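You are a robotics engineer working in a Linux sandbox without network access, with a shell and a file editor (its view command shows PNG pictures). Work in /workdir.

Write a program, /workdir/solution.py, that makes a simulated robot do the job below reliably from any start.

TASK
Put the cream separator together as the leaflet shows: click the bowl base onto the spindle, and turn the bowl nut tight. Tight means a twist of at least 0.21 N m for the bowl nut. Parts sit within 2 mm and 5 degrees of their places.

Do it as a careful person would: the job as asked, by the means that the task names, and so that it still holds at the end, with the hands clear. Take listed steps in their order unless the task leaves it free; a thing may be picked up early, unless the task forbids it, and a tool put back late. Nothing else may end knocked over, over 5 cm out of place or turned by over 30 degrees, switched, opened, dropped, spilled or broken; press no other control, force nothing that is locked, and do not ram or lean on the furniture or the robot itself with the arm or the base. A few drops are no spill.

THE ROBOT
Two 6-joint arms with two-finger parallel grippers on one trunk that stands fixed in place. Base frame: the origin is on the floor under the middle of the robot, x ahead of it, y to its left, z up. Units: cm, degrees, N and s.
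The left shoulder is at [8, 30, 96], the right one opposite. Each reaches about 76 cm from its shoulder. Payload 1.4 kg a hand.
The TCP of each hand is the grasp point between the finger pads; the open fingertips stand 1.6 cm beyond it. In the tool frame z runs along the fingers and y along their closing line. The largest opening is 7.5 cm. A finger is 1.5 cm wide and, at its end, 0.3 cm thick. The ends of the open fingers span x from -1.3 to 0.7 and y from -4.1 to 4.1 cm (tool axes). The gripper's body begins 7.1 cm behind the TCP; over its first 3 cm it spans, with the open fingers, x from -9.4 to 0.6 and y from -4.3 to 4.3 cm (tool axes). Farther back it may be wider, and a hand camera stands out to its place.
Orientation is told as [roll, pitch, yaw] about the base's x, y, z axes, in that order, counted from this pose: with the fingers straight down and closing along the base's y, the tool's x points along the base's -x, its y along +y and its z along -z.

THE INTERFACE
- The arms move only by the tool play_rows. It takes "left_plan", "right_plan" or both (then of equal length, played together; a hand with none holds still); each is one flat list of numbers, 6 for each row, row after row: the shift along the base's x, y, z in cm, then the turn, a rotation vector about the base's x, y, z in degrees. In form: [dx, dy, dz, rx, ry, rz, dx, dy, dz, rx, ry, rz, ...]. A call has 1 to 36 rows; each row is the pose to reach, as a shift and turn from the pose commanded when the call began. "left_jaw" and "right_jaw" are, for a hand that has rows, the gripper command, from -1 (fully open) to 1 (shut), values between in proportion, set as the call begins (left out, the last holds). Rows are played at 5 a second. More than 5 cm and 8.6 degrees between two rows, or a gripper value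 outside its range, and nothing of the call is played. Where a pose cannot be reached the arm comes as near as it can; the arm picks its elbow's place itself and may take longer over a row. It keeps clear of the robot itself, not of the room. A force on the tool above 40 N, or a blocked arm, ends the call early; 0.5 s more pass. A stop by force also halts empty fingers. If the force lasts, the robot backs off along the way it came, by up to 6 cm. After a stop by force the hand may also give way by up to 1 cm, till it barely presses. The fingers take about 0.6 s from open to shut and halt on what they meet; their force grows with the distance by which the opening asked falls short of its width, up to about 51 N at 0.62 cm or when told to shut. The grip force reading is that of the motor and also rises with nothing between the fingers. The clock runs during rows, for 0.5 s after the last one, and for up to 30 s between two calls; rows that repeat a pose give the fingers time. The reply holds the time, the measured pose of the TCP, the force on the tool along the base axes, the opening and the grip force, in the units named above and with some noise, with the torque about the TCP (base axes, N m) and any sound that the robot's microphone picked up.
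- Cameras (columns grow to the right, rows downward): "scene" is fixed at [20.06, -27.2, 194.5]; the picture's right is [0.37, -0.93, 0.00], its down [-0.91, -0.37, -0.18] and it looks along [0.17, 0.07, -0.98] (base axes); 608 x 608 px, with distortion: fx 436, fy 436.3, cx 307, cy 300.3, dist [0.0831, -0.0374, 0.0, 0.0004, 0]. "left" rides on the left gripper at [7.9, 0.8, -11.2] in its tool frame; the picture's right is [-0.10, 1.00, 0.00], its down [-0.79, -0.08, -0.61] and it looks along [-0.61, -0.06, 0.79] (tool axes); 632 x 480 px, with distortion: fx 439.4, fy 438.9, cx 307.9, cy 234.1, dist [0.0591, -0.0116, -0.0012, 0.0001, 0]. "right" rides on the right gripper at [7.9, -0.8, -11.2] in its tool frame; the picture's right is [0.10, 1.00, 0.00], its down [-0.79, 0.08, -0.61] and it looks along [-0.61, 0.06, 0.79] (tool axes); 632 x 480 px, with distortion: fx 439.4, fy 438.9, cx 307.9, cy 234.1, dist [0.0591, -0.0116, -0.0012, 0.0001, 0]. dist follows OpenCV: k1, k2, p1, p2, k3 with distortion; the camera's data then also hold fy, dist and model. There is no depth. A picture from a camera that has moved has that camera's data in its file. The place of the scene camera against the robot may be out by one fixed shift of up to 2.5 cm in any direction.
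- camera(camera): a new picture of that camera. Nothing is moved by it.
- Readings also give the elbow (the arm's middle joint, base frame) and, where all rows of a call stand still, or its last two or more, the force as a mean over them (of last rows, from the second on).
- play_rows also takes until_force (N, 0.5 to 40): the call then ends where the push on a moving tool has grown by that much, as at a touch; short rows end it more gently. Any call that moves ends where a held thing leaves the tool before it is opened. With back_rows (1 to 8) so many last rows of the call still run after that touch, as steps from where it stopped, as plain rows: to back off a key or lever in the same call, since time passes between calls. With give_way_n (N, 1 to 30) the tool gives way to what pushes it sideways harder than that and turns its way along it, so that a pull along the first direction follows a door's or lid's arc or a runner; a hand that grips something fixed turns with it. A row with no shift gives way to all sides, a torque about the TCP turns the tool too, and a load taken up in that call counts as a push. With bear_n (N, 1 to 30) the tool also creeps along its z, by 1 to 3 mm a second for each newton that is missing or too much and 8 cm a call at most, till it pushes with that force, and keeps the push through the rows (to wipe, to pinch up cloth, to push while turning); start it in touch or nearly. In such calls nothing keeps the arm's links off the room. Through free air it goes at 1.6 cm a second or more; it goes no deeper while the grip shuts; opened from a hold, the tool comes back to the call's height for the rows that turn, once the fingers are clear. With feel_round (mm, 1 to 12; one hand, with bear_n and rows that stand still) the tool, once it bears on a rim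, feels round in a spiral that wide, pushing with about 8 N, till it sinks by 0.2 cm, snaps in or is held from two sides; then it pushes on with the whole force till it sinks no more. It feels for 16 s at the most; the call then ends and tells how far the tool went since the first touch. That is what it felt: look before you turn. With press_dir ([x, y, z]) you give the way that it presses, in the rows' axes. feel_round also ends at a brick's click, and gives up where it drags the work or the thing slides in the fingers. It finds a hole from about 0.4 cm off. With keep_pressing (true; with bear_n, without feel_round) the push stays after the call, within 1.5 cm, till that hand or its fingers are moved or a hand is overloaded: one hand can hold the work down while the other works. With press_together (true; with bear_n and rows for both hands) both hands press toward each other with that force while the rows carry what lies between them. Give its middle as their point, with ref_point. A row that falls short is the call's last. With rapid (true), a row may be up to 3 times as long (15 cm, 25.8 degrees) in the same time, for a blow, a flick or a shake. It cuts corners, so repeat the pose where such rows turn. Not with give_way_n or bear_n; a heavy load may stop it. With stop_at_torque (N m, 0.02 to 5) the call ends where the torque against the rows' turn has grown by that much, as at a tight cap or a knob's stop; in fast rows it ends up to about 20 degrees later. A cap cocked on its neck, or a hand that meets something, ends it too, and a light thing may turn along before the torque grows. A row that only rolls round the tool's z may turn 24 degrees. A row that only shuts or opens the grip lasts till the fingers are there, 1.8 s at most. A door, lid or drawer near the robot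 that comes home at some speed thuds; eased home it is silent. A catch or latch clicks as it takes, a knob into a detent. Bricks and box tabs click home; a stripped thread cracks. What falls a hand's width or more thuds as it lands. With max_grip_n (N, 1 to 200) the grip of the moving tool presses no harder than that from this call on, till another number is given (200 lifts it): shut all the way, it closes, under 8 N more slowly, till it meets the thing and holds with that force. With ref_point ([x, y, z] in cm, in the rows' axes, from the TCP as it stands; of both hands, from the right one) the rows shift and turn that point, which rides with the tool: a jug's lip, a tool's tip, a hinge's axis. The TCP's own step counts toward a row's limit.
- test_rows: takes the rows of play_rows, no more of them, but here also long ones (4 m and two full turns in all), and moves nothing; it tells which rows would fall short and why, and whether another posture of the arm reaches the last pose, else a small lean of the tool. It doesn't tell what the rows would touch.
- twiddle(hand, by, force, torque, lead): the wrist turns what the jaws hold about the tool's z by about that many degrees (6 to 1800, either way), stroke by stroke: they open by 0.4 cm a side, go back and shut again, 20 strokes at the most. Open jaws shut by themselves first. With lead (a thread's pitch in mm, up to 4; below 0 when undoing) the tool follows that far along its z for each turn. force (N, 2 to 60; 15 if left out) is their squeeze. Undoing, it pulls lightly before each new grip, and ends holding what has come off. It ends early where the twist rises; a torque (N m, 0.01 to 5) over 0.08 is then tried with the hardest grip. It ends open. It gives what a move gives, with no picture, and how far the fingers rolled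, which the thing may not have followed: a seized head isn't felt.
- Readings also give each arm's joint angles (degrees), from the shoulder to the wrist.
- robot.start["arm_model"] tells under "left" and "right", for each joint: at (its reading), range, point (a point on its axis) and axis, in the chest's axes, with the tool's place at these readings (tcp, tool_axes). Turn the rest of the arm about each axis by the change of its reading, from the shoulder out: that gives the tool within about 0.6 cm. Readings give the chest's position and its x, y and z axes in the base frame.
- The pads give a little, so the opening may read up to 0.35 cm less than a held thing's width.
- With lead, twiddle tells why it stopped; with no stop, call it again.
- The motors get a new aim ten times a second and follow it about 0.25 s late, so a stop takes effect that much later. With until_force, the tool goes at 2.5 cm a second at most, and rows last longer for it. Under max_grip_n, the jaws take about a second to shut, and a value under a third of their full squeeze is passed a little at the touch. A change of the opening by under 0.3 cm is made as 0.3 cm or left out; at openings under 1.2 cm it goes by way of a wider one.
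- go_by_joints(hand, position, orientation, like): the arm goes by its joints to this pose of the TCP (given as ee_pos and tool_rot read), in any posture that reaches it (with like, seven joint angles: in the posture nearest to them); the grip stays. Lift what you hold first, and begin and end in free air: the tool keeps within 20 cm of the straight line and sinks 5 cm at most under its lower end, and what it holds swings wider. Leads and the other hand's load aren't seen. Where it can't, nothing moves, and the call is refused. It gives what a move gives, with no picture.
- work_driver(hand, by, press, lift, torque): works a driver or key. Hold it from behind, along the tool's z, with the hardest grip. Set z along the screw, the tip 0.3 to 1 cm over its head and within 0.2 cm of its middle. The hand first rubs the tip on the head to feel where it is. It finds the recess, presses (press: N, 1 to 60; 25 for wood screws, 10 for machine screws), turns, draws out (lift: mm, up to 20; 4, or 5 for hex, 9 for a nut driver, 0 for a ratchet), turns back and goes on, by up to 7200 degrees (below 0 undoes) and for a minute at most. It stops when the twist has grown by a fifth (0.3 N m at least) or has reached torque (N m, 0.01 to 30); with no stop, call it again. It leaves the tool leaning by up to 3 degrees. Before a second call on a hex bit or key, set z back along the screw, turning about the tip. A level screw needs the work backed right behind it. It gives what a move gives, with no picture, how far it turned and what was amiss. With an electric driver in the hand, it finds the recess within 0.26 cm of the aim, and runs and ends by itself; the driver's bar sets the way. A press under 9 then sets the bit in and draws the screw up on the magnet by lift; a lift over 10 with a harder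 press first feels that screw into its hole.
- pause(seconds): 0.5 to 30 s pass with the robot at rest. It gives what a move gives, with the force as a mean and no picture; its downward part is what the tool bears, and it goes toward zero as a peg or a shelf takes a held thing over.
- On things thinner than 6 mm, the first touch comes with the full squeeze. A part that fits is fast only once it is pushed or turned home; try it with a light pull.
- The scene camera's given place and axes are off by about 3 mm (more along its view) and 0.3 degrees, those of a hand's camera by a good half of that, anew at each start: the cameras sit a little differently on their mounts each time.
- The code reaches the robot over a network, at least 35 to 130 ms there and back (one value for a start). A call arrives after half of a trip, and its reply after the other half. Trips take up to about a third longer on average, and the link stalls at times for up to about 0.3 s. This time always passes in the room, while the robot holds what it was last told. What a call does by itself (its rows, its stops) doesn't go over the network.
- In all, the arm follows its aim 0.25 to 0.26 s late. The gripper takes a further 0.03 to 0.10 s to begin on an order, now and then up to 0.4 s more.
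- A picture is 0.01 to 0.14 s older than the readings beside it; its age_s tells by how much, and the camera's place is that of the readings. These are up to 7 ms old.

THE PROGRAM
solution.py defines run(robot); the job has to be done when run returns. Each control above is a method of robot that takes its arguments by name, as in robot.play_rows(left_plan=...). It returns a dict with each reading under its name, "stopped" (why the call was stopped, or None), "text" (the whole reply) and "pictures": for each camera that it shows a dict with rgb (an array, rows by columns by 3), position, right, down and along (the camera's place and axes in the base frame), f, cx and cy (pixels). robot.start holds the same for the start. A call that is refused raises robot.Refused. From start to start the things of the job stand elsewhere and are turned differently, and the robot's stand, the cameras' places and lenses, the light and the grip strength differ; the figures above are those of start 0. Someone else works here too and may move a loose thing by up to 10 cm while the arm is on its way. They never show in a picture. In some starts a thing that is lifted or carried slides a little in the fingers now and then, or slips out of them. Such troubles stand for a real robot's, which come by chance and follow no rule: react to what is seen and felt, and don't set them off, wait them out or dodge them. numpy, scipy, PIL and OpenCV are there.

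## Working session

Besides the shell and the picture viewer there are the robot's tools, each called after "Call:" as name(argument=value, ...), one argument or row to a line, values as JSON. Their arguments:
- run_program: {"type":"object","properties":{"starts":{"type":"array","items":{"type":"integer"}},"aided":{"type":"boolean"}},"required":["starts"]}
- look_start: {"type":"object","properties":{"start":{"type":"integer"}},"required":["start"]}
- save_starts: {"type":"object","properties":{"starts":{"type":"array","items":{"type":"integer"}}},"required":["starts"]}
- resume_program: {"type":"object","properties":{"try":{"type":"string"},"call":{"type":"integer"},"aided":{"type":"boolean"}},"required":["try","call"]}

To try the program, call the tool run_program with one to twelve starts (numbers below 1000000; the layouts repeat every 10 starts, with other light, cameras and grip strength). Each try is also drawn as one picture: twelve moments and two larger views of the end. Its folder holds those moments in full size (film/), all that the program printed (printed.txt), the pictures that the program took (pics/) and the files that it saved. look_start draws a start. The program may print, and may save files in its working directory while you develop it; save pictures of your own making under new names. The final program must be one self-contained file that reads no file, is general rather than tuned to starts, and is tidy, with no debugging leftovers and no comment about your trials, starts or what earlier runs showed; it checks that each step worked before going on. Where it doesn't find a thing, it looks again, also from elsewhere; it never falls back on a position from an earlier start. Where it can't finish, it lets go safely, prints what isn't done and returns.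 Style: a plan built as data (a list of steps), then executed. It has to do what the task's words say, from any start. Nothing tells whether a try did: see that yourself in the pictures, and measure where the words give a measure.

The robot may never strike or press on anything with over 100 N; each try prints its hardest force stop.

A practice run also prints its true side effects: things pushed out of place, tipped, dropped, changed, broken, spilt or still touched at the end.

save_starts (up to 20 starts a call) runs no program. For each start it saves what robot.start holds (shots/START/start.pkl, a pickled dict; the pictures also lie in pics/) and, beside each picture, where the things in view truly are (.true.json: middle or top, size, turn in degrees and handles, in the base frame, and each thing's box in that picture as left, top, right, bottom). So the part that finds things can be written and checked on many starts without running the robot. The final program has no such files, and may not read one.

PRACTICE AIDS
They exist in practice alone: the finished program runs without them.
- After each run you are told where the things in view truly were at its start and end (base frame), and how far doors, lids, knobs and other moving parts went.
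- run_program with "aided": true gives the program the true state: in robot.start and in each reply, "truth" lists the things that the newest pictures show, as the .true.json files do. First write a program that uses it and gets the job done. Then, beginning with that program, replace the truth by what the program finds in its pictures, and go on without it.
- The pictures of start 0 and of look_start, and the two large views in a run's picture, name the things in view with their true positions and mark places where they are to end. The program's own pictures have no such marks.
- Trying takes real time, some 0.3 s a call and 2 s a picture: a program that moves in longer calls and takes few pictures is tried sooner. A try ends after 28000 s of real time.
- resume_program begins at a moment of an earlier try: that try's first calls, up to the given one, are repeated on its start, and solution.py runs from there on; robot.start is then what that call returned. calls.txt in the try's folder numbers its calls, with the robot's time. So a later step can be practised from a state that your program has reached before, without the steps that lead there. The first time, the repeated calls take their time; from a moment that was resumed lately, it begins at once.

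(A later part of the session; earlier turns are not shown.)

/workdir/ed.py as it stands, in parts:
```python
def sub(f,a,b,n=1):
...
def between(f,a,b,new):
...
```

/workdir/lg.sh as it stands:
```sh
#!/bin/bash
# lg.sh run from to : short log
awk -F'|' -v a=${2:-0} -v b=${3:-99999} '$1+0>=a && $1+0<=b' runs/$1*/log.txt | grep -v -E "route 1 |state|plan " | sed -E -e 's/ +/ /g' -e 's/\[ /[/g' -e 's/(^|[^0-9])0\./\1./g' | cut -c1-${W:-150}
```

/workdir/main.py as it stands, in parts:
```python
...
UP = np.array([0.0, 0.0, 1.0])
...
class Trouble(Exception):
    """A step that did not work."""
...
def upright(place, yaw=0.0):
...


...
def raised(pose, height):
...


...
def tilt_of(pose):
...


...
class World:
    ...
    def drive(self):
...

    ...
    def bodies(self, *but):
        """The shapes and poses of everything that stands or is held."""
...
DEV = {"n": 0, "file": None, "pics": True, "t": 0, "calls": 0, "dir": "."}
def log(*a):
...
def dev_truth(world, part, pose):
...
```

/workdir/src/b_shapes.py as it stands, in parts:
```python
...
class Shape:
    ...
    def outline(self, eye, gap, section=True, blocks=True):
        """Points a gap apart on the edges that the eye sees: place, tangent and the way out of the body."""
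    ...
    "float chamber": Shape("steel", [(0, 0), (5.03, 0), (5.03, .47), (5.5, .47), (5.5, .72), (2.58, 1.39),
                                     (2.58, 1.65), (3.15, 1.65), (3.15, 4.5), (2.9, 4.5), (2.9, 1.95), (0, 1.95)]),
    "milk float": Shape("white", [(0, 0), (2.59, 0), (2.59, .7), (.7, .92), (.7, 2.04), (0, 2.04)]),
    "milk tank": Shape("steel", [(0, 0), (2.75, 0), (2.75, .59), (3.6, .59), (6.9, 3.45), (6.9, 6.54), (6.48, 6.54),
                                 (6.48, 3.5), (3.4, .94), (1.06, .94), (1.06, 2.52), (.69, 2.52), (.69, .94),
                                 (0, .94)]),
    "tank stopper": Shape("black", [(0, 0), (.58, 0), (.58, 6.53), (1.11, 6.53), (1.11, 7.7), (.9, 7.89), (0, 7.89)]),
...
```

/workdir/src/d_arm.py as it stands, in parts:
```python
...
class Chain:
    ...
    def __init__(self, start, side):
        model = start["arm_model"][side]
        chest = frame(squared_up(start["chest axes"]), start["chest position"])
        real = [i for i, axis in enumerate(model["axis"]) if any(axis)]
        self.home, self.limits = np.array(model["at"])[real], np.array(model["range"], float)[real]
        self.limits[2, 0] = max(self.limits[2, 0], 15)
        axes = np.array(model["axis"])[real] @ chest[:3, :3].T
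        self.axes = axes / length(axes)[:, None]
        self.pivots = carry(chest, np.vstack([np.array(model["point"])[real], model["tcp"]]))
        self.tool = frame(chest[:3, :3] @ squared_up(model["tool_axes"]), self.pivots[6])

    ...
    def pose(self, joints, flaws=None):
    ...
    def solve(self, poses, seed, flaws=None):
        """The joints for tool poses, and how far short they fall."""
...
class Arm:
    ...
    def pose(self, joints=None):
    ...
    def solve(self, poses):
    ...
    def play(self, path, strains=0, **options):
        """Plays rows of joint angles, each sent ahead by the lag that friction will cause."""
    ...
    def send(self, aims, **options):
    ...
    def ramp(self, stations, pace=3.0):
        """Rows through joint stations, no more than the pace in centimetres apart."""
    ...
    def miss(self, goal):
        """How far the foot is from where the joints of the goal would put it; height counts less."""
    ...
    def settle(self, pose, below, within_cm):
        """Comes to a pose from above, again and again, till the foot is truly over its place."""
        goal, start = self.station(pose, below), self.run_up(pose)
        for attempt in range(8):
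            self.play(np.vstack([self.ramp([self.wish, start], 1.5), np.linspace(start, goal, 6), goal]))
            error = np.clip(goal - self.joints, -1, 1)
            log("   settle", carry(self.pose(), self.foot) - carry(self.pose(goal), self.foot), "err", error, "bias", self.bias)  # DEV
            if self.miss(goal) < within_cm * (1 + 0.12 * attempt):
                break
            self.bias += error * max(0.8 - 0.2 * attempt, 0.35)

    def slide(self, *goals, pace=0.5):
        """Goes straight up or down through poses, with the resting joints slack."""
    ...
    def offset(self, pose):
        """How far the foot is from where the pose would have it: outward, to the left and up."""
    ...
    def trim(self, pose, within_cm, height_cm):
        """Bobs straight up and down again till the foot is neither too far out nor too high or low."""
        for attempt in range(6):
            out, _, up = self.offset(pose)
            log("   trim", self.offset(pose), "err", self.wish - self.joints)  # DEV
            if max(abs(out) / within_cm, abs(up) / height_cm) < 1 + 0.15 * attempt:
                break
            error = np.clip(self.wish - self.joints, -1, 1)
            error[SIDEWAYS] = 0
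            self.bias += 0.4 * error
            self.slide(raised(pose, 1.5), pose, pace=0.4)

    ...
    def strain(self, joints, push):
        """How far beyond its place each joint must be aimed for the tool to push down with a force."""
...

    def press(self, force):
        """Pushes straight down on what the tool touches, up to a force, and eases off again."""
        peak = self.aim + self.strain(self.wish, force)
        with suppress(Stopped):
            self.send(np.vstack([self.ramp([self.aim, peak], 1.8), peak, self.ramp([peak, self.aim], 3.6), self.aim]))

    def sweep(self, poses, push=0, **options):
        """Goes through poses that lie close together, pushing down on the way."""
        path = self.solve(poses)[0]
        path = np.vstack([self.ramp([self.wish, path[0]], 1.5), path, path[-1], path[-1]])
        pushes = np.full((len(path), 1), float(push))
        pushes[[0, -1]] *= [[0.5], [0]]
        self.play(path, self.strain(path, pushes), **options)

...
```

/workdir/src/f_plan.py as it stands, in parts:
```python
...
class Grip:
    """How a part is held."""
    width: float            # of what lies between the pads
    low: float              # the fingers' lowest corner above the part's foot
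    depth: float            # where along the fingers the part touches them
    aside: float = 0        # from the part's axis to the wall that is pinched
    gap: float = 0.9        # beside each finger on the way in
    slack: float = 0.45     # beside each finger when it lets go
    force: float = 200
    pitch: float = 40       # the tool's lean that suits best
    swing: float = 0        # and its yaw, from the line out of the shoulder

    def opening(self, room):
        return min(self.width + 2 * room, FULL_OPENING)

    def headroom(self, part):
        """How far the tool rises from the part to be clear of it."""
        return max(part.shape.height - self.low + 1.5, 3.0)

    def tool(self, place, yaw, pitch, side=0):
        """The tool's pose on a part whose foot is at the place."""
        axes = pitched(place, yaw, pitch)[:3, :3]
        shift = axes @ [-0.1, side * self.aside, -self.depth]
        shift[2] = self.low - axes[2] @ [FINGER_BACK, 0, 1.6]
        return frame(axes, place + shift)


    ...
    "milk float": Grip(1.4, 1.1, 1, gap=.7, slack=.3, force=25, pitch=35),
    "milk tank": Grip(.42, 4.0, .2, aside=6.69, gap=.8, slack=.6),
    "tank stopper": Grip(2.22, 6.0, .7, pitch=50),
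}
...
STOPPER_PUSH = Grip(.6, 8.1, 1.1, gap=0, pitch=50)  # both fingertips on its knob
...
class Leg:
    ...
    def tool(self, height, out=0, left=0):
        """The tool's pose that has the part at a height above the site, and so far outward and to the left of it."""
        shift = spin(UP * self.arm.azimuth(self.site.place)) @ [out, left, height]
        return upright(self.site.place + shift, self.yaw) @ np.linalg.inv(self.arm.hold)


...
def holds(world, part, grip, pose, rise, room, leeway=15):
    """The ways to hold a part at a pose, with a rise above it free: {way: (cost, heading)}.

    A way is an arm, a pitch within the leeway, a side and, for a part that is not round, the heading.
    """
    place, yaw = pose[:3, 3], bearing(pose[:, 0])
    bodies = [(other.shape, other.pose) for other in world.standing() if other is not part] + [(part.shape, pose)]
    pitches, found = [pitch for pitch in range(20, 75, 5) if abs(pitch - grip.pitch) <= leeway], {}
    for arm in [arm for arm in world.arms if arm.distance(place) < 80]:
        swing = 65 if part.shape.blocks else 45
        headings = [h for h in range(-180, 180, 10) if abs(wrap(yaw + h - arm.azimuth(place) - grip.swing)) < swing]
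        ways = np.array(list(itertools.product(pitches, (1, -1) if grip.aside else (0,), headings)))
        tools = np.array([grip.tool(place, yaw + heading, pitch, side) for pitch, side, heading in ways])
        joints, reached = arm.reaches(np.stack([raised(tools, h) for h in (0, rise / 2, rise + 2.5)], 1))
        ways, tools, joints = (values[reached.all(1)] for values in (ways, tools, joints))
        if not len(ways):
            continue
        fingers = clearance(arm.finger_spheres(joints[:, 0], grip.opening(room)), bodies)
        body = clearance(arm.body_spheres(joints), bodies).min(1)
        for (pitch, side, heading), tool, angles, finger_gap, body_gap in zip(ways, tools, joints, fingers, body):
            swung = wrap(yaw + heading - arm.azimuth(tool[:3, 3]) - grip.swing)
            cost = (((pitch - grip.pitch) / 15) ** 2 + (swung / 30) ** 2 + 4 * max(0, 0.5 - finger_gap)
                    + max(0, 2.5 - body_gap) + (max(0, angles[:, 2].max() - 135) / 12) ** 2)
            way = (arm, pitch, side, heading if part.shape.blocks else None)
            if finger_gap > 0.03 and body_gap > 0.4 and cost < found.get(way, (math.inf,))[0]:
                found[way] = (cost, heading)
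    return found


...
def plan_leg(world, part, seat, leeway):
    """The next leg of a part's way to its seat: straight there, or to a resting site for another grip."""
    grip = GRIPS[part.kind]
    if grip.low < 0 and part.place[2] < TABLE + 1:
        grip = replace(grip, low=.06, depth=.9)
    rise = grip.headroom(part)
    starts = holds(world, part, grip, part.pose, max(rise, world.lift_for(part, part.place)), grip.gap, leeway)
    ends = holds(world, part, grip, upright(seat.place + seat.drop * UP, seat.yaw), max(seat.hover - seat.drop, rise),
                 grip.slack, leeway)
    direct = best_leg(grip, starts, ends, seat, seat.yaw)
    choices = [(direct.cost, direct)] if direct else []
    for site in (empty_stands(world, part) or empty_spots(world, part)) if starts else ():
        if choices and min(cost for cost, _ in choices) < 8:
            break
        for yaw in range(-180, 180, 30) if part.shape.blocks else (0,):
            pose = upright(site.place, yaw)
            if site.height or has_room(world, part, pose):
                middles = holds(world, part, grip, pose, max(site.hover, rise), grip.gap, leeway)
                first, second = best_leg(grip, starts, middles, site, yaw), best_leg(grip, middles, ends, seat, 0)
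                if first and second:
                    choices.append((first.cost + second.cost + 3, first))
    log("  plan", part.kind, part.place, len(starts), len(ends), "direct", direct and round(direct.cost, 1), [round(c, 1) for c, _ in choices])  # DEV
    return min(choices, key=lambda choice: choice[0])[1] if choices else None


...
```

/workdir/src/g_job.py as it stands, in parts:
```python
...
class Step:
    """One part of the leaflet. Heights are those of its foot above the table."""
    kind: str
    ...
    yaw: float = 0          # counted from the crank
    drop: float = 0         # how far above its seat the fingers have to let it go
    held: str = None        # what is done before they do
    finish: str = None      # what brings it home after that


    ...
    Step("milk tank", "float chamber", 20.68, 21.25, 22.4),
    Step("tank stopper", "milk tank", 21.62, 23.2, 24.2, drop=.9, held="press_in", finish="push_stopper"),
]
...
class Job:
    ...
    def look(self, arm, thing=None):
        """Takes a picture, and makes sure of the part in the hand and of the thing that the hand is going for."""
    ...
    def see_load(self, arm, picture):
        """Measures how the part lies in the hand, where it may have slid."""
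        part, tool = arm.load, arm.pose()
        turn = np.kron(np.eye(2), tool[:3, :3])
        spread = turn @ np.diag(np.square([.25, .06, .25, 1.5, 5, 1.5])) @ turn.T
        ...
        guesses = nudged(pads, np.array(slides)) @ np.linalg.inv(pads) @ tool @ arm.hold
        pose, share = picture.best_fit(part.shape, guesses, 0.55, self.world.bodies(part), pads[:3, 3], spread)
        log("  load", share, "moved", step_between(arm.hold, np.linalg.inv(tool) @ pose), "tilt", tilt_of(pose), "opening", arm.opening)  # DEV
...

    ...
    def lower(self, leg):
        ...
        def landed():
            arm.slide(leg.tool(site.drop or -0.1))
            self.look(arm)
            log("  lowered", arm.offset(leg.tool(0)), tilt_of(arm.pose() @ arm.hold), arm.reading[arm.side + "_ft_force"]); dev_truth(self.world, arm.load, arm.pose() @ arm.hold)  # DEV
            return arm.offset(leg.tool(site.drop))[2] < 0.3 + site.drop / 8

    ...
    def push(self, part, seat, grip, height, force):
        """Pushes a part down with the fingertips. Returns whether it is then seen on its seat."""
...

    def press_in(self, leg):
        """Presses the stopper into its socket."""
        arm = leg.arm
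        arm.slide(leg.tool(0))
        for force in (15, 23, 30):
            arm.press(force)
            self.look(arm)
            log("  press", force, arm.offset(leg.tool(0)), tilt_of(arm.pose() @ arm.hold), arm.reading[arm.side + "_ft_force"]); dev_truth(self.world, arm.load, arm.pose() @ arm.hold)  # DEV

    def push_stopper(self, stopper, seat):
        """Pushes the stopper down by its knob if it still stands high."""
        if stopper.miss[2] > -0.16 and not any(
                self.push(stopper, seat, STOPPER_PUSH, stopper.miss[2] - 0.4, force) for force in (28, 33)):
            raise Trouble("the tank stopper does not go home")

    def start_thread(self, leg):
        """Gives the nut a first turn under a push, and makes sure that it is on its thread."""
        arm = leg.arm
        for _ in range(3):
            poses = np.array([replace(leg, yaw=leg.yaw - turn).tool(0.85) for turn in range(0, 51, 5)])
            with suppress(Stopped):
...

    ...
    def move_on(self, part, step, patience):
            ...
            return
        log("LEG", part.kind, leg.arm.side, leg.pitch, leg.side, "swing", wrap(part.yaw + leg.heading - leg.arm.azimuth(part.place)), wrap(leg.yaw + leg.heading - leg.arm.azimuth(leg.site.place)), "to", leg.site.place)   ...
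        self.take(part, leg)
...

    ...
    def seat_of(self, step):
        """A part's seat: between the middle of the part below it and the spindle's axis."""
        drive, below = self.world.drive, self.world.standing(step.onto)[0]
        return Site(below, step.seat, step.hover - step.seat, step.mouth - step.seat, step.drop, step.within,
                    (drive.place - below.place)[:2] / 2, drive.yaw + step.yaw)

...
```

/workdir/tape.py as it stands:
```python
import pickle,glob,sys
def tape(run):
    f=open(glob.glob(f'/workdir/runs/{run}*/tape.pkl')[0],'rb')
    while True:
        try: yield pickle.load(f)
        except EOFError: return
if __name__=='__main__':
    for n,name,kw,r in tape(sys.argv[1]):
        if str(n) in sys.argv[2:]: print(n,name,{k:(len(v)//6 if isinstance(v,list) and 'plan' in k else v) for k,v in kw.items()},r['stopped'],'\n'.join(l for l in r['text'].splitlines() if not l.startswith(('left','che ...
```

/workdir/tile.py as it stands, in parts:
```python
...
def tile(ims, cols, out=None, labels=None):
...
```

```bash
cd /workdir; W=190 ./lg.sh 024_start60 165 215 | grep -v settle | head -70
```

```text
166|p47 look right jump [-.03 -.03 -.08 -.05 .03 -.02] tank67
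166|p47 aim 0 .08
167|p47 trim [.02 -.01 .02] err [.01 -.13 .31 -.23 .12 .15]
169|p47 shut [-.07 -.01 -.3 ] .38 50.9
171|p47 picture not matched 
171|p48 look right jump [. . . -. -. .] 
171|p48 load .7 moved [-.03 -.15 -.16 1.62 -.03 -.9 ] tilt 2.77 opening .38
171|p48 route 5 -.3
176|p48 picture not matched 
176|p49 look right jump [. . . . . .] 
176|p49 load .69 moved [-.14 .03 .11 -.35 -.76 -.14] tilt .73 opening .36
176|p49 aim 0 .18
182|p49 picture not matched 
182|p50 look right jump [. . . . . .] 
182|p50 load .81 moved [-.01 .01 .13 .06 -1.07 -.01] tilt 1.15 opening .36
182|p50 aim 1 .1
182|p50 TRUTH tank est [.07 -.11 99.54] | guard est [.03 .08 84.5 ] true [48.5 -33. 84.5] t0 | float est [.12 -.09 93.81] true [48.8 -33. 93.8] t0 | cream est [.1 -.11 90.01] true [48.57 -33
184|p50 picture not matched 
184|p51 look right jump [. . . . . .] 
184|p51 load .9 moved [-.01 -.01 .02 .05 -.11 -.07] tilt .65 opening .36
184|p51 lowered [.17 -.06 -.01] .65 [.0, .7, .6]
184|p51 TRUTH tank est [.17 -.14 97.93] | guard est [.03 .08 84.5 ] true [48.5 -33. 84.5] t0 | float est [.12 -.09 93.81] true [48.8 -33. 93.8] t0 | cream est [.1 -.11 90.01] true [48.57 -33
187|p52 look right jump [-.01 . -.01 -. -.02 -. ] tank60
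187|p52 left [. -. .01] .67 [.08 .03 -.04 -.07 .72 . ]
187|p52 TRUTH tank est [.16 -.05 97.91] | guard est [.03 .08 84.5 ] true [48.5 -33. 84.5] t0 | float est [.12 -.09 93.81] true [48.8 -33. 93.8] t0 | cream est [.1 -.11 90.01] true [48.57 -33
187|p52 LEG tank stopper right 70 0 swing -3.45 3.44 to [48.89 -32.5 95.62]
188|p52 route 6 .0
192|p53 look right jump [-.05 -.08 .05 -.01 .01 -.06] stop72
192|p53 aim 0 .17
195|p54 look right jump [-.05 -.08 .02 -.01 .01 -.07] stop69
195|p54 aim 1 .13
196|p54 trim [-.1 -.16 .03] err [.02 .26 -.08 -.62 -.13 -.05]
198|p54 shut [-.02 -.15 -.14] 2.06 46.7
200|p54 picture not matched 
200|p55 look right jump [. . . -. -. -.] 
200|p55 load .74 moved [.06 .13 -.16 -.35 1.22 1.01] tilt 2.03 opening 2.06
200|p55 route 6 .0
203|p56 look right jump [-.01 .01 .03 -.08 -.01 .02] tank85
203|p56 load .62 moved [.02 -.14 .03 .32 -.14 -.93] tilt 1.3 opening 2.06
203|p56 aim 0 .4
206|p57 look right jump [-. -. .02 -.02 -.03 -.01] tank73
206|p57 load .71 moved [.1 -.02 -.16 .05 1.32 -.14] tilt 1.41 opening 2.06
206|p57 aim 1 .22
208|p58 look right jump [-.01 -.01 -.01 -.03 . -.01] tank86
208|p58 load .64 moved [-.04 .01 .02 -. -.38 .01] tilt .37 opening 2.06
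208|p58 aim 2 .05
208|p58 TRUTH stopper est [.02 -.09 102.24] | guard est [.03 .08 84.51] true [48.5 -33. 84.5] t0 | float est [.13 -.09 93.81] true [48.8 -33. 93.8] t0 | cream est [.1 -.11 90.01] true [48.57
210|p59 look right jump [-.02 .01 .02 -. .02 .01] tank57
210|p59 load .63 moved [.24 -. -1.12 .01 10.14 -.04] tilt 9.98 opening 2.06
210|p59 lowered [-1.03 -.15 1.34] 9.98 [-.1, .1, 1.4]
210|p59 TRUTH stopper est [-.3 -.13 100.84] | guard est [.03 .08 84.51] true [48.5 -33. 84.5] t0 | float est [.13 -.09 93.81] true [48.9 -33. 93.8] t0 | cream est [.1 -.11 90.01] true [48.57
211|p59 circled [-.52 -.07 .7 ]
213|p59 again .4 .4
213|p60 look right jump [-.05 .03 .03 . .01 .04] tank40
213|p60 load .0 moved [. . . -. -. -.] tilt .55 opening 2.06
213|p60 TROUBLE the tank stopper is not to be seen in the hand 
214|p60 route 5 -.16
```

```bash
cd /workdir; cat dv.py; python3 dv.py 024_start60 100 60 430 400 1.0 3 58 59 60
```

```text
import sys,cv2
from tile import tile
# dv.py RUN x y w h scale cols pic... (dev overlays, upright, coordinates in the 2x picture)
run=sys.argv[1]; x,y,w,h=map(int,sys.argv[2:6]); sc=float(sys.argv[6]); cols=int(sys.argv[7]); ns=list(map(int,sys.argv[8:]))
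base=run if '/' in run else 'runs/'+run
ims=[cv2.resize(cv2.imread(f'{base}/dev/{n:03d}.jpg')[::-1,::-1][y:y+h,x:x+w],None,fx=sc,fy=sc,interpolation=cv2.INTER_AREA) for n in ns]
tile(ims,cols,'v/t.jpg',ns)
```

View /workdir/v/t.jpg

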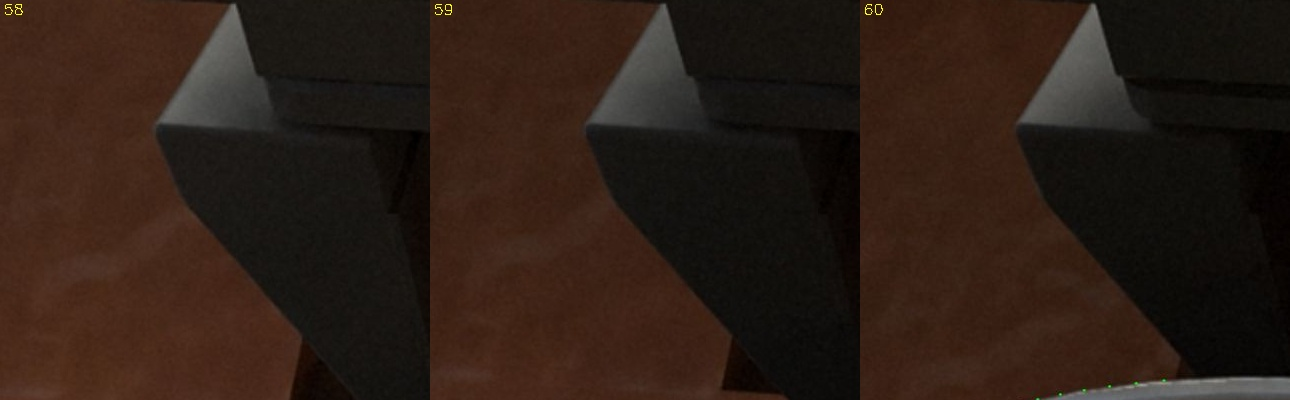

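```bash
cd /workdir; python3 dv.py 024_start60 300 200 700 760 0.62 3 58 59 60
```

```text
(no output)
```

View /workdir/v/t.jpg

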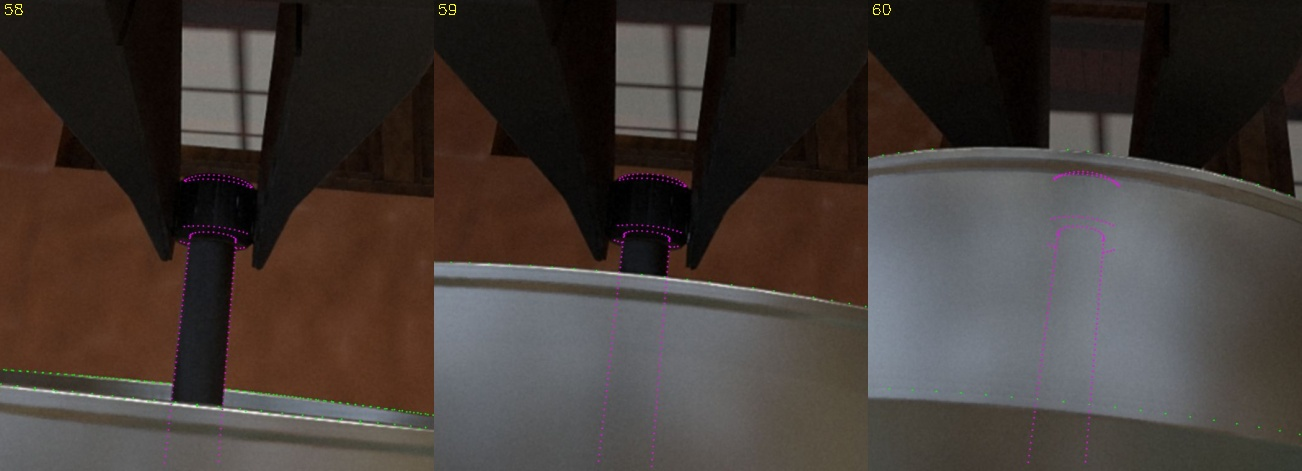

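```bash
cd /workdir; grep -n "def " src/c_picture.py; sed -n '/def measure/,/^def /p' src/c_picture.py | head -60
```

```text
18:def slopes_of(rgb, blur):
26:    def __init__(self, shot):
38:    def eye(self):
41:    def depth(self, points):
44:    def scale(self, point):
48:    def project(self, points):
57:    def at_height(self, pixels, height):
64:    def cover(self, points, margin):
70:    def shows(self, pixels):
75:    def across(self, points, tangents):
81:    def nearest_edges(self, pixels, normals, reach):
99:    def outline(self, shape, pose, others):
107:    def pull(self, outline, reach, pivot):
124:    def measure(self, shape, guess, others, pivot, spread, floor=-math.inf):
149:    def best_fit(self, shape, guesses, enough, *terms):
156:    def tones(self, rgb):
158:        def logs(values):
168:    def layer(self, shrink):
171:            def small(image):
187:    def match(self, members, radius, others=()):
198:        def share(pixels, planes):
215:    def glance(self, points, planes, shrink):
222:    def shrink_at(self, place):
225:    def ways(self, outline):
231:def plane_of(colour):
235:def placed(outline, pose):
241:def in_sight(points, eye, bodies):
249:def look_of(members, others, eye, gap):
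251:    def unhidden(points):
272:def group_at(kind, place):
281:def search(picture, kind, height, low, high):
311:def open_hits(kind, hits, taken):
317:def share_out(wanted, hits):
321:    def lead(kind):
332:def facing(picture, shape, place, about=0, span=180):
334:    def fit(yaw):
    def measure(self, shape, guess, others, pivot, spread, floor=-math.inf):
        """Fits a shape's pose above a floor, from a guess with a covariance of shift and turn about the pivot.

        Returns the pose and the share of its outline that lies on edges; what the fit hides counts as missed.
        """
        expected = 0.9 * len(self.outline(shape, guess, others))
        joint = frame(np.eye(3), pivot)
        hung, firmness = np.linalg.inv(joint) @ guess, np.linalg.inv(spread)
        middle = carry(guess, UP * shape.height / 2)
        shifts, scores = self.match([(shape, guess)], 3 * math.sqrt(spread.diagonal()[:3].max()) * self.scale(middle), others)
        slid = self.pose[:3, :2] @ shifts[scores.argmax()] * self.depth(middle) / self.focal[0]
        fits = []
        for shift, reaches in ((np.zeros(3), (5, 4, 3, 2, 2)), (slid, (9, 7, 5, 4, 3, 2, 2))):
            moved, share = nudged(joint, np.append(shift, np.zeros(3))), 0
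            for reach in reaches:
                outline = placed(self.outline(shape, moved @ hung, others), moved @ hung)
                if len(outline) < 12:
                    share = 0
                    break
                info, draw, share = self.pull(outline, reach, moved[:3, 3])
                moved = nudged(moved, np.linalg.solve(info + firmness, draw - firmness @ step_between(joint, moved)))
            pose = moved @ hung
            fits.append((pose, share * min(1, len(outline) / max(expected, 1)) * (pose[2, 3] > floor)))
        return max(fits, key=lambda fit: fit[1])

    def best_fit(self, shape, guesses, enough, *terms):
        """Measures a shape from the first guess and, unless that share is enough, from the others too."""
        fits = [self.measure(shape, guesses[0], *terms)]
        if fits[0][1] < enough:
            fits += [self.measure(shape, guess, *terms) for guess in guesses[1:]]
        return max(fits, key=lambda fit: fit[1] + 0.04 * (fit is fits[0]))

    def tones(self, rgb):
        """Log colour ratios and brightness, balanced by the table's green."""
        def logs(values):
            r, g, b = np.moveaxis(np.log(values.astype(np.float32) + 4), -1, 0)
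            return np.stack([r - g, b - g, np.maximum(r, g) / 2 + g / 2], -1)

        sample = cv2.blur(self.rgb, (5, 5))[::4, ::4][self.free[::4, ::4] > 0]
        sample = logs(sample[sample[:, 1] > 25])
        sample = sample[sample[:, 1] < 0.12]
        green = sample[sample[:, 0] < np.percentile(sample[:, 0], 8) + 0.06]
        return logs(rgb) - (np.median(green, 0) - [*COLOURS["table"][:2], 0]).astype(np.float32)

    def layer(self, shrink):
        """Maps of a shrunken picture: edge evidence by direction, the odds of each colour, what is seen."""
        if shrink not in self.layers:
            def small(image):
                how = cv2.INTER_AREA if shrink >= 1 else cv2.INTER_CUBIC
                return np.maximum(cv2.resize(image, None, fx=1 / shrink, fy=1 / shrink, interpolation=how), 0)

            rgb = small(self.rgb.astype(np.float32))
            gx, gy = slopes_of(rgb, 0.6)
            edges = [np.tanh(np.sqrt(((gx * math.cos(a) + gy * math.sin(a)) ** 2).mean(2)) / 4)
                     for a in np.arange(WAYS) * math.pi / WAYS]
            edges = [cv2.GaussianBlur(edges[i] - edges[i - WAYS // 2], (0, 0), 0.5) for i in range(WAYS)]
            tones = self.tones(cv2.GaussianBlur(rgb, (0, 0), 0.6))
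            odds = np.array([np.exp(-0.5 * (((tones - c[:3]) / c[3:]) ** 2).sum(-1)) for c in COLOURS.values()])
            odds = np.minimum(2 * odds / (odds.sum(0) + 0.02), 1)
            seen = small(self.free.astype(np.float32)) > 0.9
```

```bash
cd /workdir; W=150 ./lg.sh 024_start67 140 160 | grep -v "settle\|TRUTH" | head -32; echo; W=150 ./lg.sh 024_start69 172 190 | grep -v "settle\|TRUTH" | head -24; grep -h LEG runs/024_start6[0-9]/log.txt | grep "stopper\|tank\|float" | cut -c1-110 | awk '{print $3,$4,$5,$6,$7,$9,$10}' | sort | column -c 200
```

```text
144|p40 look right jump [.06 -.14 -.05 -.09 -.02 -.11] crea74 unit75
144|p40 aim 0 .43
148|p41 look right jump [-.01 .01 -.01 -.01 -.02 .02] crea74 unit77
148|p41 aim 1 .11
149|p41 trim [.03 -.04 .08] err [.13 -.09 .3 -.21 .36 .06]
151|p41 shut [.06 .06 -.16] .31 55.5
153|p41 again .16 .16
153|p41 picture not matched unit15
153|p42 look right jump [. . . . . .] unit0
153|p42 load .87 moved [-.12 .03 .11 -.18 .04 -.38] tilt 2.86 opening .31
153|p42 route 3 -.32
154|p42 STOPPED stopped in row 14 (right hand): the held thing left the tool; the commanded pose is now the measured one
154|p42 []
154|p42 TROUBLE stopped in row 14 (right hand): the held thing left the tool; the commanded pose is now the measured one 
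154|p42 FIND cream spout [55.65 -30.51 85.93] True
156|p43 look right jump [-.02 .04 .01 .06 . . ] cham82 unit51
156|p43 spot cream spout [55.65 -30.51 85.93] [54.01 -26.58 74. ] .69
157|p44 look right jump [.02 .01 -.01 .01 -.01 .01] crea73 cham82 unit50
157|p44 FIND cream spout [54. -26.58 74.01] True
159|p45 look right jump [-.02 -.05 .02 -.1 -.05 .04] dist68 cham79 skim97 unit74
159|p45 spot cream spout [53.99 -26.58 74.01] [54.15 -26.56 74. ] .43
160|p46 look right jump [.07 .02 -.01 -.01 -.02 .03] dist72 crea79 cham76 skim94 unit78
160|p46 LEG cream spout right 35 -1 swing 36.67 -28.17 to [58.3 -13.14 88.83]

172|p49 route 7 .0
176|p50 look right jump [.01 .08 .01 . -. .05] floa82
176|p50 aim 0 .27
183|p51 look right jump [.01 .03 .01 -. . .03] floa80
183|p51 aim 1 .11
184|p51 TROUBLE the fingers are held up 
186|p51 LEG milk float right 35 0 swing 3.39 2.71 to [58.3 -12.29 92.73]
190|p52 look right jump [-. -. -.02 .01 . -. ] floa81
190|p52 aim 0 .34bash: column: command not found
```

```bash
cd /workdir; W=170 ./lg.sh 024_start69 168 186 | grep -v "TRUTH" | head -24; for s in 60 61 62 63 65 66 67 69; do echo -n "$s: "; grep -h LEG runs/024_start$s/log.txt | awk '{printf "%s:%s%s ", substr($3 $4,1,7), substr($5,1,1), $6}'; echo; done; python3 - <<'E'
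import sys; sys.path.insert(0,'.')
from tape import tape
for c,name,kw,r in tape('024_start69'):
    if 182<=c<=186: print(c,name,r.get('right_joint angles'),r.get('right_ee_pos'),r.get('right_ft_force'),r.get('right_gripper_width'))
E
```

```text
168|p48 look right jump [-.02 .02 -.01 .03 .01 .04] crea73 skim40 tank62
168|p48 load .74 moved [-.01 . .03 -.06 -.04 .05] tilt .2 opening 6.24
168|p48 lowered [.09 . .02] .2 [1.9, .3, -.3]
171|p49 look right jump [.04 -.04 .02 -.02 -.02 -.07] cham58 tank74
171|p49 left [-.05 . -.03] .73 [-.05 -. -.08 -.19 .06 -. ]
171|p49 LEG milk float right 35 0 swing 3.3 2.72 to [58.31 -12.29 92.73]
172|p49 route 7 .0
175|p49 settle [.25 -.1 .34] err [-.06 .51 -.61 .99 -.19 -.05] bias [.1 -.32 -.29 -.67 .02 -.15]
176|p50 look right jump [.01 .08 .01 . -. .05] floa82
176|p50 aim 0 .27
177|p50 settle [.38 .04 -.17] err [-.22 -.34 -. 1. -.2 -.06] bias [.1 -.32 -.29 -.67 .02 -.15]
178|p50 settle [.04 -.18 .93] err [.09 1. -1. .81 -.12 .14] bias [-.07 -.6 -.3 .13 -.14 -.19]
179|p50 settle [-.15 .06 -.06] err [.08 .55 -1. .45 .25 -.03] bias [-.02 . -.9 .61 -.21 -.11]
180|p50 settle [-.33 .12 -.7 ] err [.06 -.62 .07 -.53 .05 -.21] bias [.01 .23 -1.3 .8 -.11 -.12]
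181|p50 settle [-.36 .01 -.43] err [.09 1. -1. 1. -.09 .23] bias [.03 .01 -1.27 .61 -.09 -.19]
182|p50 settle [-.08 . .3 ] err [.04 .43 -.17 -.32 .05 .08] bias [.06 .36 -1.62 .96 -.12 -.11]
183|p51 look right jump [.01 .03 .01 -. . .03] floa80
183|p51 aim 1 .11
184|p51 TROUBLE the fingers are held up 
186|p51 LEG milk float right 35 0 swing 3.39 2.71 to [58.3 -12.29 92.73]
60: bowlgua:r40 skimspo:r40 creamsp:r40 floatch:r40 milkflo:r40 milktan:r35 tanksto:r70 tanksto:r70 
61: bowlgua:r35 skimspo:r40 skimspo:r45 
62: bowlgua:r40 skimspo:l40 skimspo:r45 creamsp:r40 floatch:r40 milkflo:r35 milktan:l40 milktan:r45 tanksto:r50 
63: bowlgua:r40 skimspo:r50 creamsp:r40 creamsp:r40 floatch:r40 milkflo:r35 milkflo:r35 milkflo:r35 milktan:l40 milktan:r50 tanksto:r55 
65: bowlgua:r40 skimspo:l30 skimspo:l40 skimspo:r50 creamsp:r35 creamsp:r35 floatch:r40 milkflo:r35 milktan:l40 milktan:r50 tanksto:r55 
66: bowlgua:r40 skimspo:l45 skimspo:l45 skimspo:r40 creamsp:r40 floatch:r40 milkflo:r35 milktan:l40 milktan:r45 tanksto:r50 
67: bowlgua:r40 skimspo:l40 skimspo:r40 skimspo:r40 creamsp:r45 creamsp:r35 floatch:r40 milkflo:r35 milktan:l40 milktan:r40 tanksto:r50 
69: bowlgua:r40 skimspo:r45 skimspo:r50 creamsp:r45 floatch:r40 milkflo:r35 milkflo:r35 milktan:l40 milktan:r50 milktan:r40 tanksto:r50 
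182 play_rows [-24.0, 72.9, 0.0, 34.0, 35.7, 88.7, -6.9] [64.03, -55.94, 80.67] [-2.5, -0.5, 0.2] 2.8
183 camera None None None None
184 play_rows [-24.0, 74.9, 0.0, 35.9, 31.0, 88.7, -6.9] [64.33, -56.16, 78.13] [0.3, -0.1, 0.2] 2.8
185 play_rows [-24.1, 75.2, 0.0, 36.1, 31.0, 88.6, -6.9] [64.18, -56.12, 77.7] [-2.3, 0.6, 0.2] 3.76
186 play_rows [-24.1, 72.8, 0.0, 26.5, 41.7, 88.6, -6.9] [64.5, -56.27, 84.35] [0.9, -0.5, -0.2] 3.76
```

```bash
cd /workdir; for s in 62 63 65 66 67 69; do echo "== $s"; n=$(grep -n "LEG tank stopper" runs/024_start$s/log.txt | head -1 | cut -d: -f1); tail -n +$n runs/024_start$s/log.txt | grep -E "lowered|press|left|circled|HEARD|TROUBLE" | sed -E -e 's/ +/ /g' -e 's/\[ /[/g' -e 's/(^|[^0-9])0\./\1./g' | cut -c1-100 | head -9; done
```

```text
== 62
270|p77 lowered [.07 -.04 1.01] .26 [2.0, .1, .6]
273|p78 press 15 [-.33 .03 -.08] .48 [.7, .6, .5]
275|p79 press 23 [-.23 -.04 -.09] .4 [.2, .7, .2]
277|p80 press 30 [-.34 . -.09] .47 [-1.4, -.1, -.4]
280|p81 left [-.03 .01 -.06] .91 [-.03 .01 -.14 1.04 -2.7 . ]
288|p83 left [-.02 .04 -.17] .93 [-.01 .05 -.16 .24 -.33 . ]
== 63
570|p153 lowered [.11 .03 1.07] .52 [2.4, .3, .8]
573|p154 press 15 [.01 .1 .34] .63 [-1.1, .0, .5]
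575|p155 press 23 [-.17 -.15 -.24] .99 [.0, 1.1, -.2]
577|p156 press 30 [-.28 -.14 -.25] 1.7 [-.2, -.4, -.9]
580|p157 left [-. -.02 .03] .82 [.01 -.02 -.2 .1 -.54 . ]
== 65
336|p95 lowered [-.04 .01 1.06] .28 [2.4, .1, 1.5]
339|p96 press 15 [.11 -.18 .25] .95 [-2.0, -.1, 1.4]
341|p97 press 23 [.01 -.36 -.24] .12 [-1.2, .4, .8]
343|p98 press 30 [-.09 -.35 -.25] .77 [-.3, -.1, -.5]
346|p99 left [.03 -.08 .09] .89 [.03 -.07 -.15 .18 -.05 . ]
354|p101 left [.04 -.08 -.09] .9 [.04 -.07 -.1 .06 .34 . ]
== 66
301|p77 lowered [-.01 -.04 1.26] .22 [1.5, 1.3, 1.7]
304|p78 press 15 [-.14 -.03 .46] .12 [1.0, -.5, 1.3]
306|p79 press 23 [-.22 .06 -.24] .51 [-.2, -.4, -.3]
308|p80 press 30 [-.23 .04 -.23] .45 [-1.3, .3, -.9]
311|p81 left [-.01 -.05 -.21] .91 [-.03 -.04 -.22 .12 .27 -. ]
== 67
308|p83 lowered [.19 .05 1.55] .87 [.8, .4, .7]
309|p83 circled [-.4 .04 1.14]
311|p84 lowered [-.22 .08 .89] .88 [1.8, -.1, .0]
314|p85 press 15 [-.33 -. -.19] .93 [-2.2, -.7, -4.2]
316|p86 press 23 [-.3 . -.18] .54 [.8, .5, .0]
318|p87 press 30 [-.29 .11 -.18] .78 [-1.9, -1.6, -3.0]
321|p88 left [-.05 .02 -.18] .92 [-.07 .01 -.19 -.09 .17 -. ]
== 69
335|p96 lowered [.2 .03 .97] .25 [1.2, .1, .7]
338|p97 press 15 [.17 -.18 .55] .35 [-1.1, -1.3, .6]
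340|p98 press 23 [.26 -.07 .1 ] .78 [-1.8, -1.0, .4]
342|p99 press 30 [.29 -.15 -.17] .87 [-1.2, -.7, -1.0]
345|p100 left [-.01 -.03 .1 ] .84 [-.01 -.02 -.17 .18 -.23 . ]
```

```bash
cd /workdir; rm -rf src_bak4; cp -r src src_bak4; cat ed.py; python3 - <<'E'
from ed import *
sub('d_arm.py','max(self.limits[2, 0], 15)','max(self.limits[2, 0], 22)')
sub('d_arm.py','''            self.bias += error * max(0.8 - 0.2 * attempt, 0.35)
''','''            self.learn(error * max(0.8 - 0.2 * attempt, 0.35))

    def learn(self, error):
        self.bias = np.clip(self.bias + error, -1.6, 1.6)
''')
sub('d_arm.py','''            self.bias += 0.4 * error
''','''            self.learn(0.4 * error)
''')
between('d_arm.py','    def press(self, force):','    def sweep(','''    def press(self, force, sink=0):
        """Pushes straight down on what the tool touches, up to a force, and eases off where that may have sunk to."""
        way = self.solve(raised(self.pose(self.wish), -sink))[0] - self.wish
        rest, self.wish = self.aim + way, self.wish + way
        peak = rest + self.strain(self.wish, force)
        with suppress(Stopped):
            self.send(np.vstack([self.ramp([self.aim, peak], 1.8), peak, self.ramp([peak, rest], 3.6), rest]))

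''')
sub('f_plan.py','''+ max(0, 2.5 - body_gap) + (max(0, angles[:, 2].max() - 135) / 12) ** 2)''','''+ max(0, 2.5 - body_gap) + (max(0, angles[:, 2].max() - 135, 48 - angles[:, 2].min()) / 10) ** 2)''')
sub('f_plan.py','''    ends = holds(world, part, grip, upright(seat.place + seat.drop * UP, seat.yaw), max(seat.hover - seat.drop, rise),
                 grip.slack, leeway)''','''    ends = holds(world, part, grip, upright(seat.place + seat.drop * UP, seat.yaw),
                 max(seat.hover - seat.drop, rise - 2.5), grip.slack, leeway)''')
sub('f_plan.py','''Grip(.42, 4.0, .2, aside=6.69, gap=.8, slack=.6)''','''Grip(.42, 4.0, .2, aside=6.69, gap=.8, slack=.6, pitch=30)''')
sub('f_plan.py','''Grip(2.22, 6.0, .7, pitch=50)''','''Grip(2.22, 6.0, .7, pitch=45)''')
sub('g_job.py','''"to", leg.site.place)  # DEV''','''"to", leg.site.place, "elbow", leg.arm.solve(raised(leg.grip.tool(part.place, part.yaw + leg.heading, leg.pitch, leg.side), 3))[0][2], leg.arm.solve(leg.grip.tool(leg.site.place + leg.site.hover * UP, leg.yaw + leg.heading, leg.pitch, leg.side))[0][2])  # DEV''')
E
sed -n 1,200p mock.py | grep -n "print\|argv" | head
```

```text
def sub(f,a,b,n=1):
    s=open('/workdir/src/'+f).read(); assert a in s,(f,a); open('/workdir/src/'+f,'w').write(s.replace(a,b) if n==0 else s.replace(a,b,n))
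def between(f,a,b,new):
    s=open('/workdir/src/'+f).read(); i=s.index(a); j=s.index(b,i) if b else len(s); open('/workdir/src/'+f,'w').write(s[:i]+new+s[j:])
50:for s in map(int,sys.argv[1:]):
71:        except Trouble as e: print(s,'FAILED',step.kind,e)
73:    print(s,'cpu',round(time.time()-t0),'sim',round(R.t),'calls',DEV['calls'],flush=True)
```

```bash
cd /workdir; cat low.py | head -30; python3 low.py 023 2>/dev/null | head -40 | cut -c1-170
```

```text
import re,sys,glob,collections
out=collections.defaultdict(list)
for f in sorted(sum([glob.glob(f'runs/{a}*/log.txt') for a in sys.argv[1:]],[])):
    kind=None; brink=''
    for l in open(f):
        m=re.search(r'LEG (\w+ \w+) (\w+) (\d+).* to \[(.*)\]',l)
        if m: kind=m[1]+('' if float(m[4].split()[2])>80 else ' (relay)'); arm=m[2][0]+m[3]
        m=re.search(r'brink \[(.*?)\]',l)
        if m: brink='(%d,%d)'%tuple(round(100*float(x)) for x in m[1].split()[:2])
        m=re.search(r'^(\d+).*lowered \[(.*?)\] (\S+)',l)
        if m:
            out[kind].append('%s:%s%s%d,%d,%d/%.0f'%(f.split('start')[1].split('/')[0],arm,brink or ' ',*[round(100*float(x)) for x in m[2].split()],float(m[3]))); brink=''
for k,v in out.items():
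    if k!='cone disc': print(k,' '.join(v))
bowl base 50:r30 6,-1,10/1 51:r30 3,0,9/0 52:r30 -3,-1,23/0 53:r35 -3,-4,20/1 55:r30 -4,-1,19/0 56:r30 -3,-2,19/0 57:r30 -2,0,18/0 59:r30 4,-1,8/0
bowl seal 50:r55(13,5)-16,-1,135/1 51:r55(2,-3)-1,-2,132/0 52:r55(-3,4)-3,3,119/0 53:r55(-5,4)0,4,121/1 55:r55(2,0)-2,1,133/0 56:r55(27,-3)-5,-5,114/0 57:r55(10,-4)-8,-1,
milk distributor 50:r30 -7,0,8/0 51:r35 6,0,-1/0 52:r40 7,0,-1/0 53:r40 -5,-2,4/1 55:r40 -11,-1,2/1 56:r35 8,-2,0/0 57:r40 3,4,0/0 59:r40 2,-1,0/0
top disc 50:r35 -1,-1,6/0 52:r40 -1,3,-8/0 53:r40 7,-2,-12/1 55:r40 8,-5,-4/0 56:r40 8,5,-8/1 57:r40 2,6,-15/0 59:r40 -1,-1,0/0
bowl hood 50:r40(-8,-2)1,-2,-3/0 52:r40(-2,7)19,4,139/1 52:r40(6,3)14,3,136/1 52:r40(-4,3)8,7,0/0 53:r40(5,6)6,4,-4/0 55:r40(3,4)8,-1,-3/0 56:r40(-15,5)21,4,136/1 56:r40(
bowl nut 50:r40(3,-5)1,-4,152/0 50:r30(8,-5)0,-5,147/0 52:r40(2,6)1,6,159/0 53:r40(2,-5)-2,-5,143/0 55:r40(-15,-2)-1,-3,154/0 56:r40(-7,-4)-5,-4,143/0 57:r40(-9,1)5,0,187
cone disc (relay) 51:l40 27,11,43/1 52:l40 19,-5,0/3 56:l40 19,2,-8/2 57:l40 16,-1,-10/1 57:l35 2,-6,-5/1 57:l40 9,-9,-3/1 59:l40 16,3,-8/0 59:l40 13,2,-6/2
bowl guard 52:r40(-4,9)15,9,8/1 53:r40(-1,-4)19,-4,4/0 55:r40(6,8)11,8,6/1 56:r40(-4,0)10,-1,9/1 57:r40(7,-5)26,-5,1/0 59:r40(-8,7)14,8,3/0
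skim spout 53:r45(4,-5)-3,-24,13/0 55:r40(1,-3)7,-3,9/0 56:r35(-5,-2)12,2,8/0 57:r40(-2,0)5,4,9/0 59:r40(-2,-5)0,-6,5/0
cream spout 53:r50(2,-4)-6,2,8/0 55:r45(-3,-1)10,-1,19/1 56:r45(0,-9)-15,2,103/10 56:r45(1,-2)25,-6,122/1 56:r45(19,-4)34,-19,127/2 56:r45(-7,-4)8,4,126/2 56:r45 14,-7,26
float chamber 53:r40 18,1,9/0 55:r40 24,4,1/0 56:r40 17,4,6/0 57:r40 20,-4,7/0
milk float 53:r35 10,-9,16/2 55:r35 15,-8,12/3 56:r35 30,-8,14/3 57:r35 26,-2,14/2
milk tank (relay) 53:l40 26,7,4/0 55:l40 -12,-21,14/0 56:l40 33,5,5/0 57:l40 15,-9,13/0
milk tank 53:r40 43,-5,75/2 53:r40 31,-5,76/2 53:r40 61,-2,77/2 53:r40 52,-4,77/2 53:r40 46,-9,76/2 53:r40 42,11,12/1 53:r40 42,-1,78/2 53:r40 39,8,76/2 53:r40 39,2,76/2 
tank stopper 55:r55 7,7,106/1 55:r55 15,2,111/1 55:r55 14,2,111/1 55:r55 19,-5,111/1 55:r55 14,-4,112/1 55:r55 190,8,312/5 56:r50 5,1,113/1 56:r50 79,-8,164/3 56:r50 4,-2
skim spout (relay) 56:l40 3,7,9/0 57:r45 43,-1,17/1 59:l40 -1,-22,7/0
```

```bash
cd /workdir; python3 - <<'E'
from ed import *
between('d_arm.py','    def press(self, force, sink=0):','    def sweep(','''    def press(self, force, sink=0):
        """Pushes straight down on what the tool touches, up to a force, and eases off where that may have sunk to."""
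        rest = self.solve(raised(self.pose(self.wish), -sink))[0]
        strain = self.strain(rest, force)
        count = len(self.ramp([self.wish, rest + strain], 1.8))
        rising, falling = np.linspace(0, 1, count + 1)[1:], np.linspace(1, 0, count // 2 + 2)
        path = np.vstack([self.wish + np.outer(rising, rest - self.wish), np.tile(rest, (len(falling) + 1, 1))])
        with suppress(Stopped):
            self.play(path, np.outer([*rising, *falling, 0], strain))

''')
sub('f_plan.py','''    swing: float = 0        # and its yaw, from the line out of the shoulder
''','''    swing: float = 0        # and its yaw, from the line out of the shoulder
    sag: float = 0          # how far the part's weight bends it toward the fingers, unknown to the joints
''')
sub('f_plan.py','slack=.6, pitch=30)','slack=.6, pitch=30, sag=.11)')
sub('f_plan.py','@ [out, left, height]','@ [out, left - self.side * self.grip.sag, height]')
sub('g_job.py','''    drop: float = 0         # how far above its seat the fingers have to let it go
''','''    drop: float = 0         # how far above its seat the fingers have to let it go
    play: bool = True       # whether it has any on the part that centres it
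''')
sub('g_job.py','''21.62, 23.2, 24.2, drop=.9, held="press_in", finish="push_stopper")''','''21.42, 23.2, 24.2, drop=1.1, play=False, held="press_in", finish="push_stopper")''')
sub('g_job.py','''"""A part's seat: between the middle of the part below it and the spindle's axis."""''','''"""A part's seat: on the middle of the part below it or, if it has play, halfway to the spindle's axis."""''')
sub('g_job.py','(drive.place - below.place)[:2] / 2,','(drive.place - below.place)[:2] / 2 * step.play,')
sub('g_job.py','leg.tool(site.drop or -0.1)','leg.tool(site.drop or 0.1)')
sub('g_job.py','[2] < 0.3 + site.drop / 8','[2] < 0.35 + site.drop / 12')
between('g_job.py','    def press_in(self, leg):','    def start_thread','''    def press_in(self, leg):
        """Presses the stopper into its socket bit by bit, so as not to shove the tank aside."""
        arm = leg.arm
        for force in (12, 19, 26, 33):
            for _ in range(3):
                height = arm.offset(leg.tool(0))[2]
                arm.slide(leg.tool(height))
                arm.press(force, np.clip(height, 0, 0.3))
                self.look(arm)
                log("  press", force, arm.offset(leg.tool(0)), tilt_of(arm.pose() @ arm.hold), arm.reading[arm.side + "_ft_force"]); dev_truth(self.world, arm.load, arm.pose() @ arm.hold)  # DEV
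                if not 0.1 < arm.offset(leg.tool(0))[2] < height - 0.15:
                    break

    def push_stopper(self, stopper, seat):
        """Pushes the stopper down by its knob if it still stands high."""
        if stopper.miss[2] > 0.16 and not any(
                self.push(stopper, seat, STOPPER_PUSH, stopper.miss[2] - 0.4, force) for force in (28, 33)):
            raise Trouble("the tank stopper does not go home")

''')
sub('g_job.py','''        part, tool = arm.load, arm.pose()
        turn =''','''        part, tool, others = arm.load, arm.pose(), self.world.bodies(arm.load)
        shown, whole = (len(picture.outline(part.shape, tool @ arm.hold, bodies)) for bodies in (others, []))
        if shown < whole / 2:
            return
        turn =''')
sub('g_job.py','guesses, 0.55, self.world.bodies(part), pads[:3, 3], spread)','guesses, 0.55, others, pads[:3, 3], spread)')
sub('b_shapes.py','''(6.9, 3.45), (6.9, 6.54), (6.48, 6.54),
                                 (6.48, 3.5), (3.4, .94), (1.06, .94), (1.06, 2.52), (.69, 2.52), (.69, .94),
                                 (0, .94)]''','''(6.9, 3.4), (6.9, 6.54), (6.48, 6.54),
                                 (6.48, 3.5), (3.4, .94), (1.08, .94), (1.08, 2.48), (.82, 2.48), (.66, 2.28),
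                                 (.66, .94), (0, .94)]''')
sub('b_shapes.py','(3.15, 4.5), (2.9, 4.5)','(3.15, 4.47), (2.9, 4.47)')
E
python3 build.py; cat mock.py | sed -n 45,75p; (OMP_NUM_THREADS=1 python3 mock.py 20 21 32 23 24 > /tmp/m1.txt 2>&1 &  OMP_NUM_THREADS=1 python3 mock.py 25 26 27 28 29 > /tmp/m2.txt 2>&1; wait); cat /tmp/m1.txt /tmp/m2.txt | cut -c1-200
```

```text
def inspect(self,arm,part,site):
    ok=_ins(self,arm,part,site)
    if part.kind=='bowl seal' and part.miss[2]>.3: part.miss[3]=8
    return ok
Job.inspect=inspect
for s in map(int,sys.argv[1:]):
    os.makedirs(f'v/m{s}',exist_ok=True); DEV.update(dir=f'v/m{s}',file=None,calls=0)
    st,out=pickle.load(open(f'runs/010_start{s}/log.pkl','rb'))
    R=Mock(st,out[0][2]['pictures']['scene']); job=R.job=Job(R); t0=time.time()
    tr={x['name']:np.array(x['centre']) for x in out[0][2]['truth']}
    _so=share_out
    def so(wanted,hits):
        G=_so(wanted,hits); off=np.append(np.median([tr[k][:2]-pl[:2] for k,pl in G if k in tr and k not in('cone disc','skim spout','cream spout','drive unit')],0),0)
        job.world.belief.mean[job.world.scene.cells[:3]]=off; so.off=off
        return G
    main.share_out=so
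    _en=World.enter
    def study0(self,picture,camera,trust=1,rough=True):
        if not rough:
            for t in self.things: self.belief.mean[t.cells[:3]]+=so.off
        return study(self,picture,camera)
    World.study=study0
    job.survey()
    for step in [PLAN[i] for i in eval(os.environ.get('STEPS','range(20)'))]:
        DEV['kind']=step.kind
        try: job.fit(step)
        except Trouble as e: print(s,'FAILED',step.kind,e)
    job.park(*job.world.arms)
    print(s,'cpu',round(time.time()-t0),'sim',round(R.t),'calls',DEV['calls'],flush=True)
20 cpu 65 sim 1114 calls 504
21 cpu 84 sim 1312 calls 563
32 cpu 89 sim 1310 calls 563
23 cpu 83 sim 1273 calls 550
24 cpu 82 sim 1257 calls 543
25 cpu 89 sim 1262 calls 553
26 cpu 84 sim 1320 calls 573
27 cpu 86 sim 1382 calls 595
Trying again, as there is no free way for the arm.
Trying again, as there is no free way for the arm.
Trying again, as there is no free way for the arm.
Trying again, as there is no free way for the arm.
Trying again, as there is no free way for the arm.
28 FAILED cone disc there is no free way for the arm
Trying again, as there is no free way for the arm.
Trying again, as there is no free way for the arm.
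Trying again, as there is no free way for the arm.
Trying again, as there is no free way for the arm.
Trying again, as there is no free way for the arm.
28 FAILED cone disc there is no free way for the arm
28 cpu 87 sim 1188 calls 517
Trying again, as there is no free way for the arm.
Trying again, as there is no free way for the arm.
Trying again, as there is no free way for the arm.
Trying again, as there is no free way for the arm.
Trying again, as there is no free way for the arm.
29 FAILED cone disc there is no free way for the arm
Trying again, as there is no free way for the arm.
Trying again, as there is no free way for the arm.
Trying again, as there is no free way for the arm.
Trying again, as there is no free way for the arm.
Trying again, as there is no free way for the arm.
29 FAILED cone disc there is no free way for the arm
29 cpu 111 sim 1241 calls 546
```

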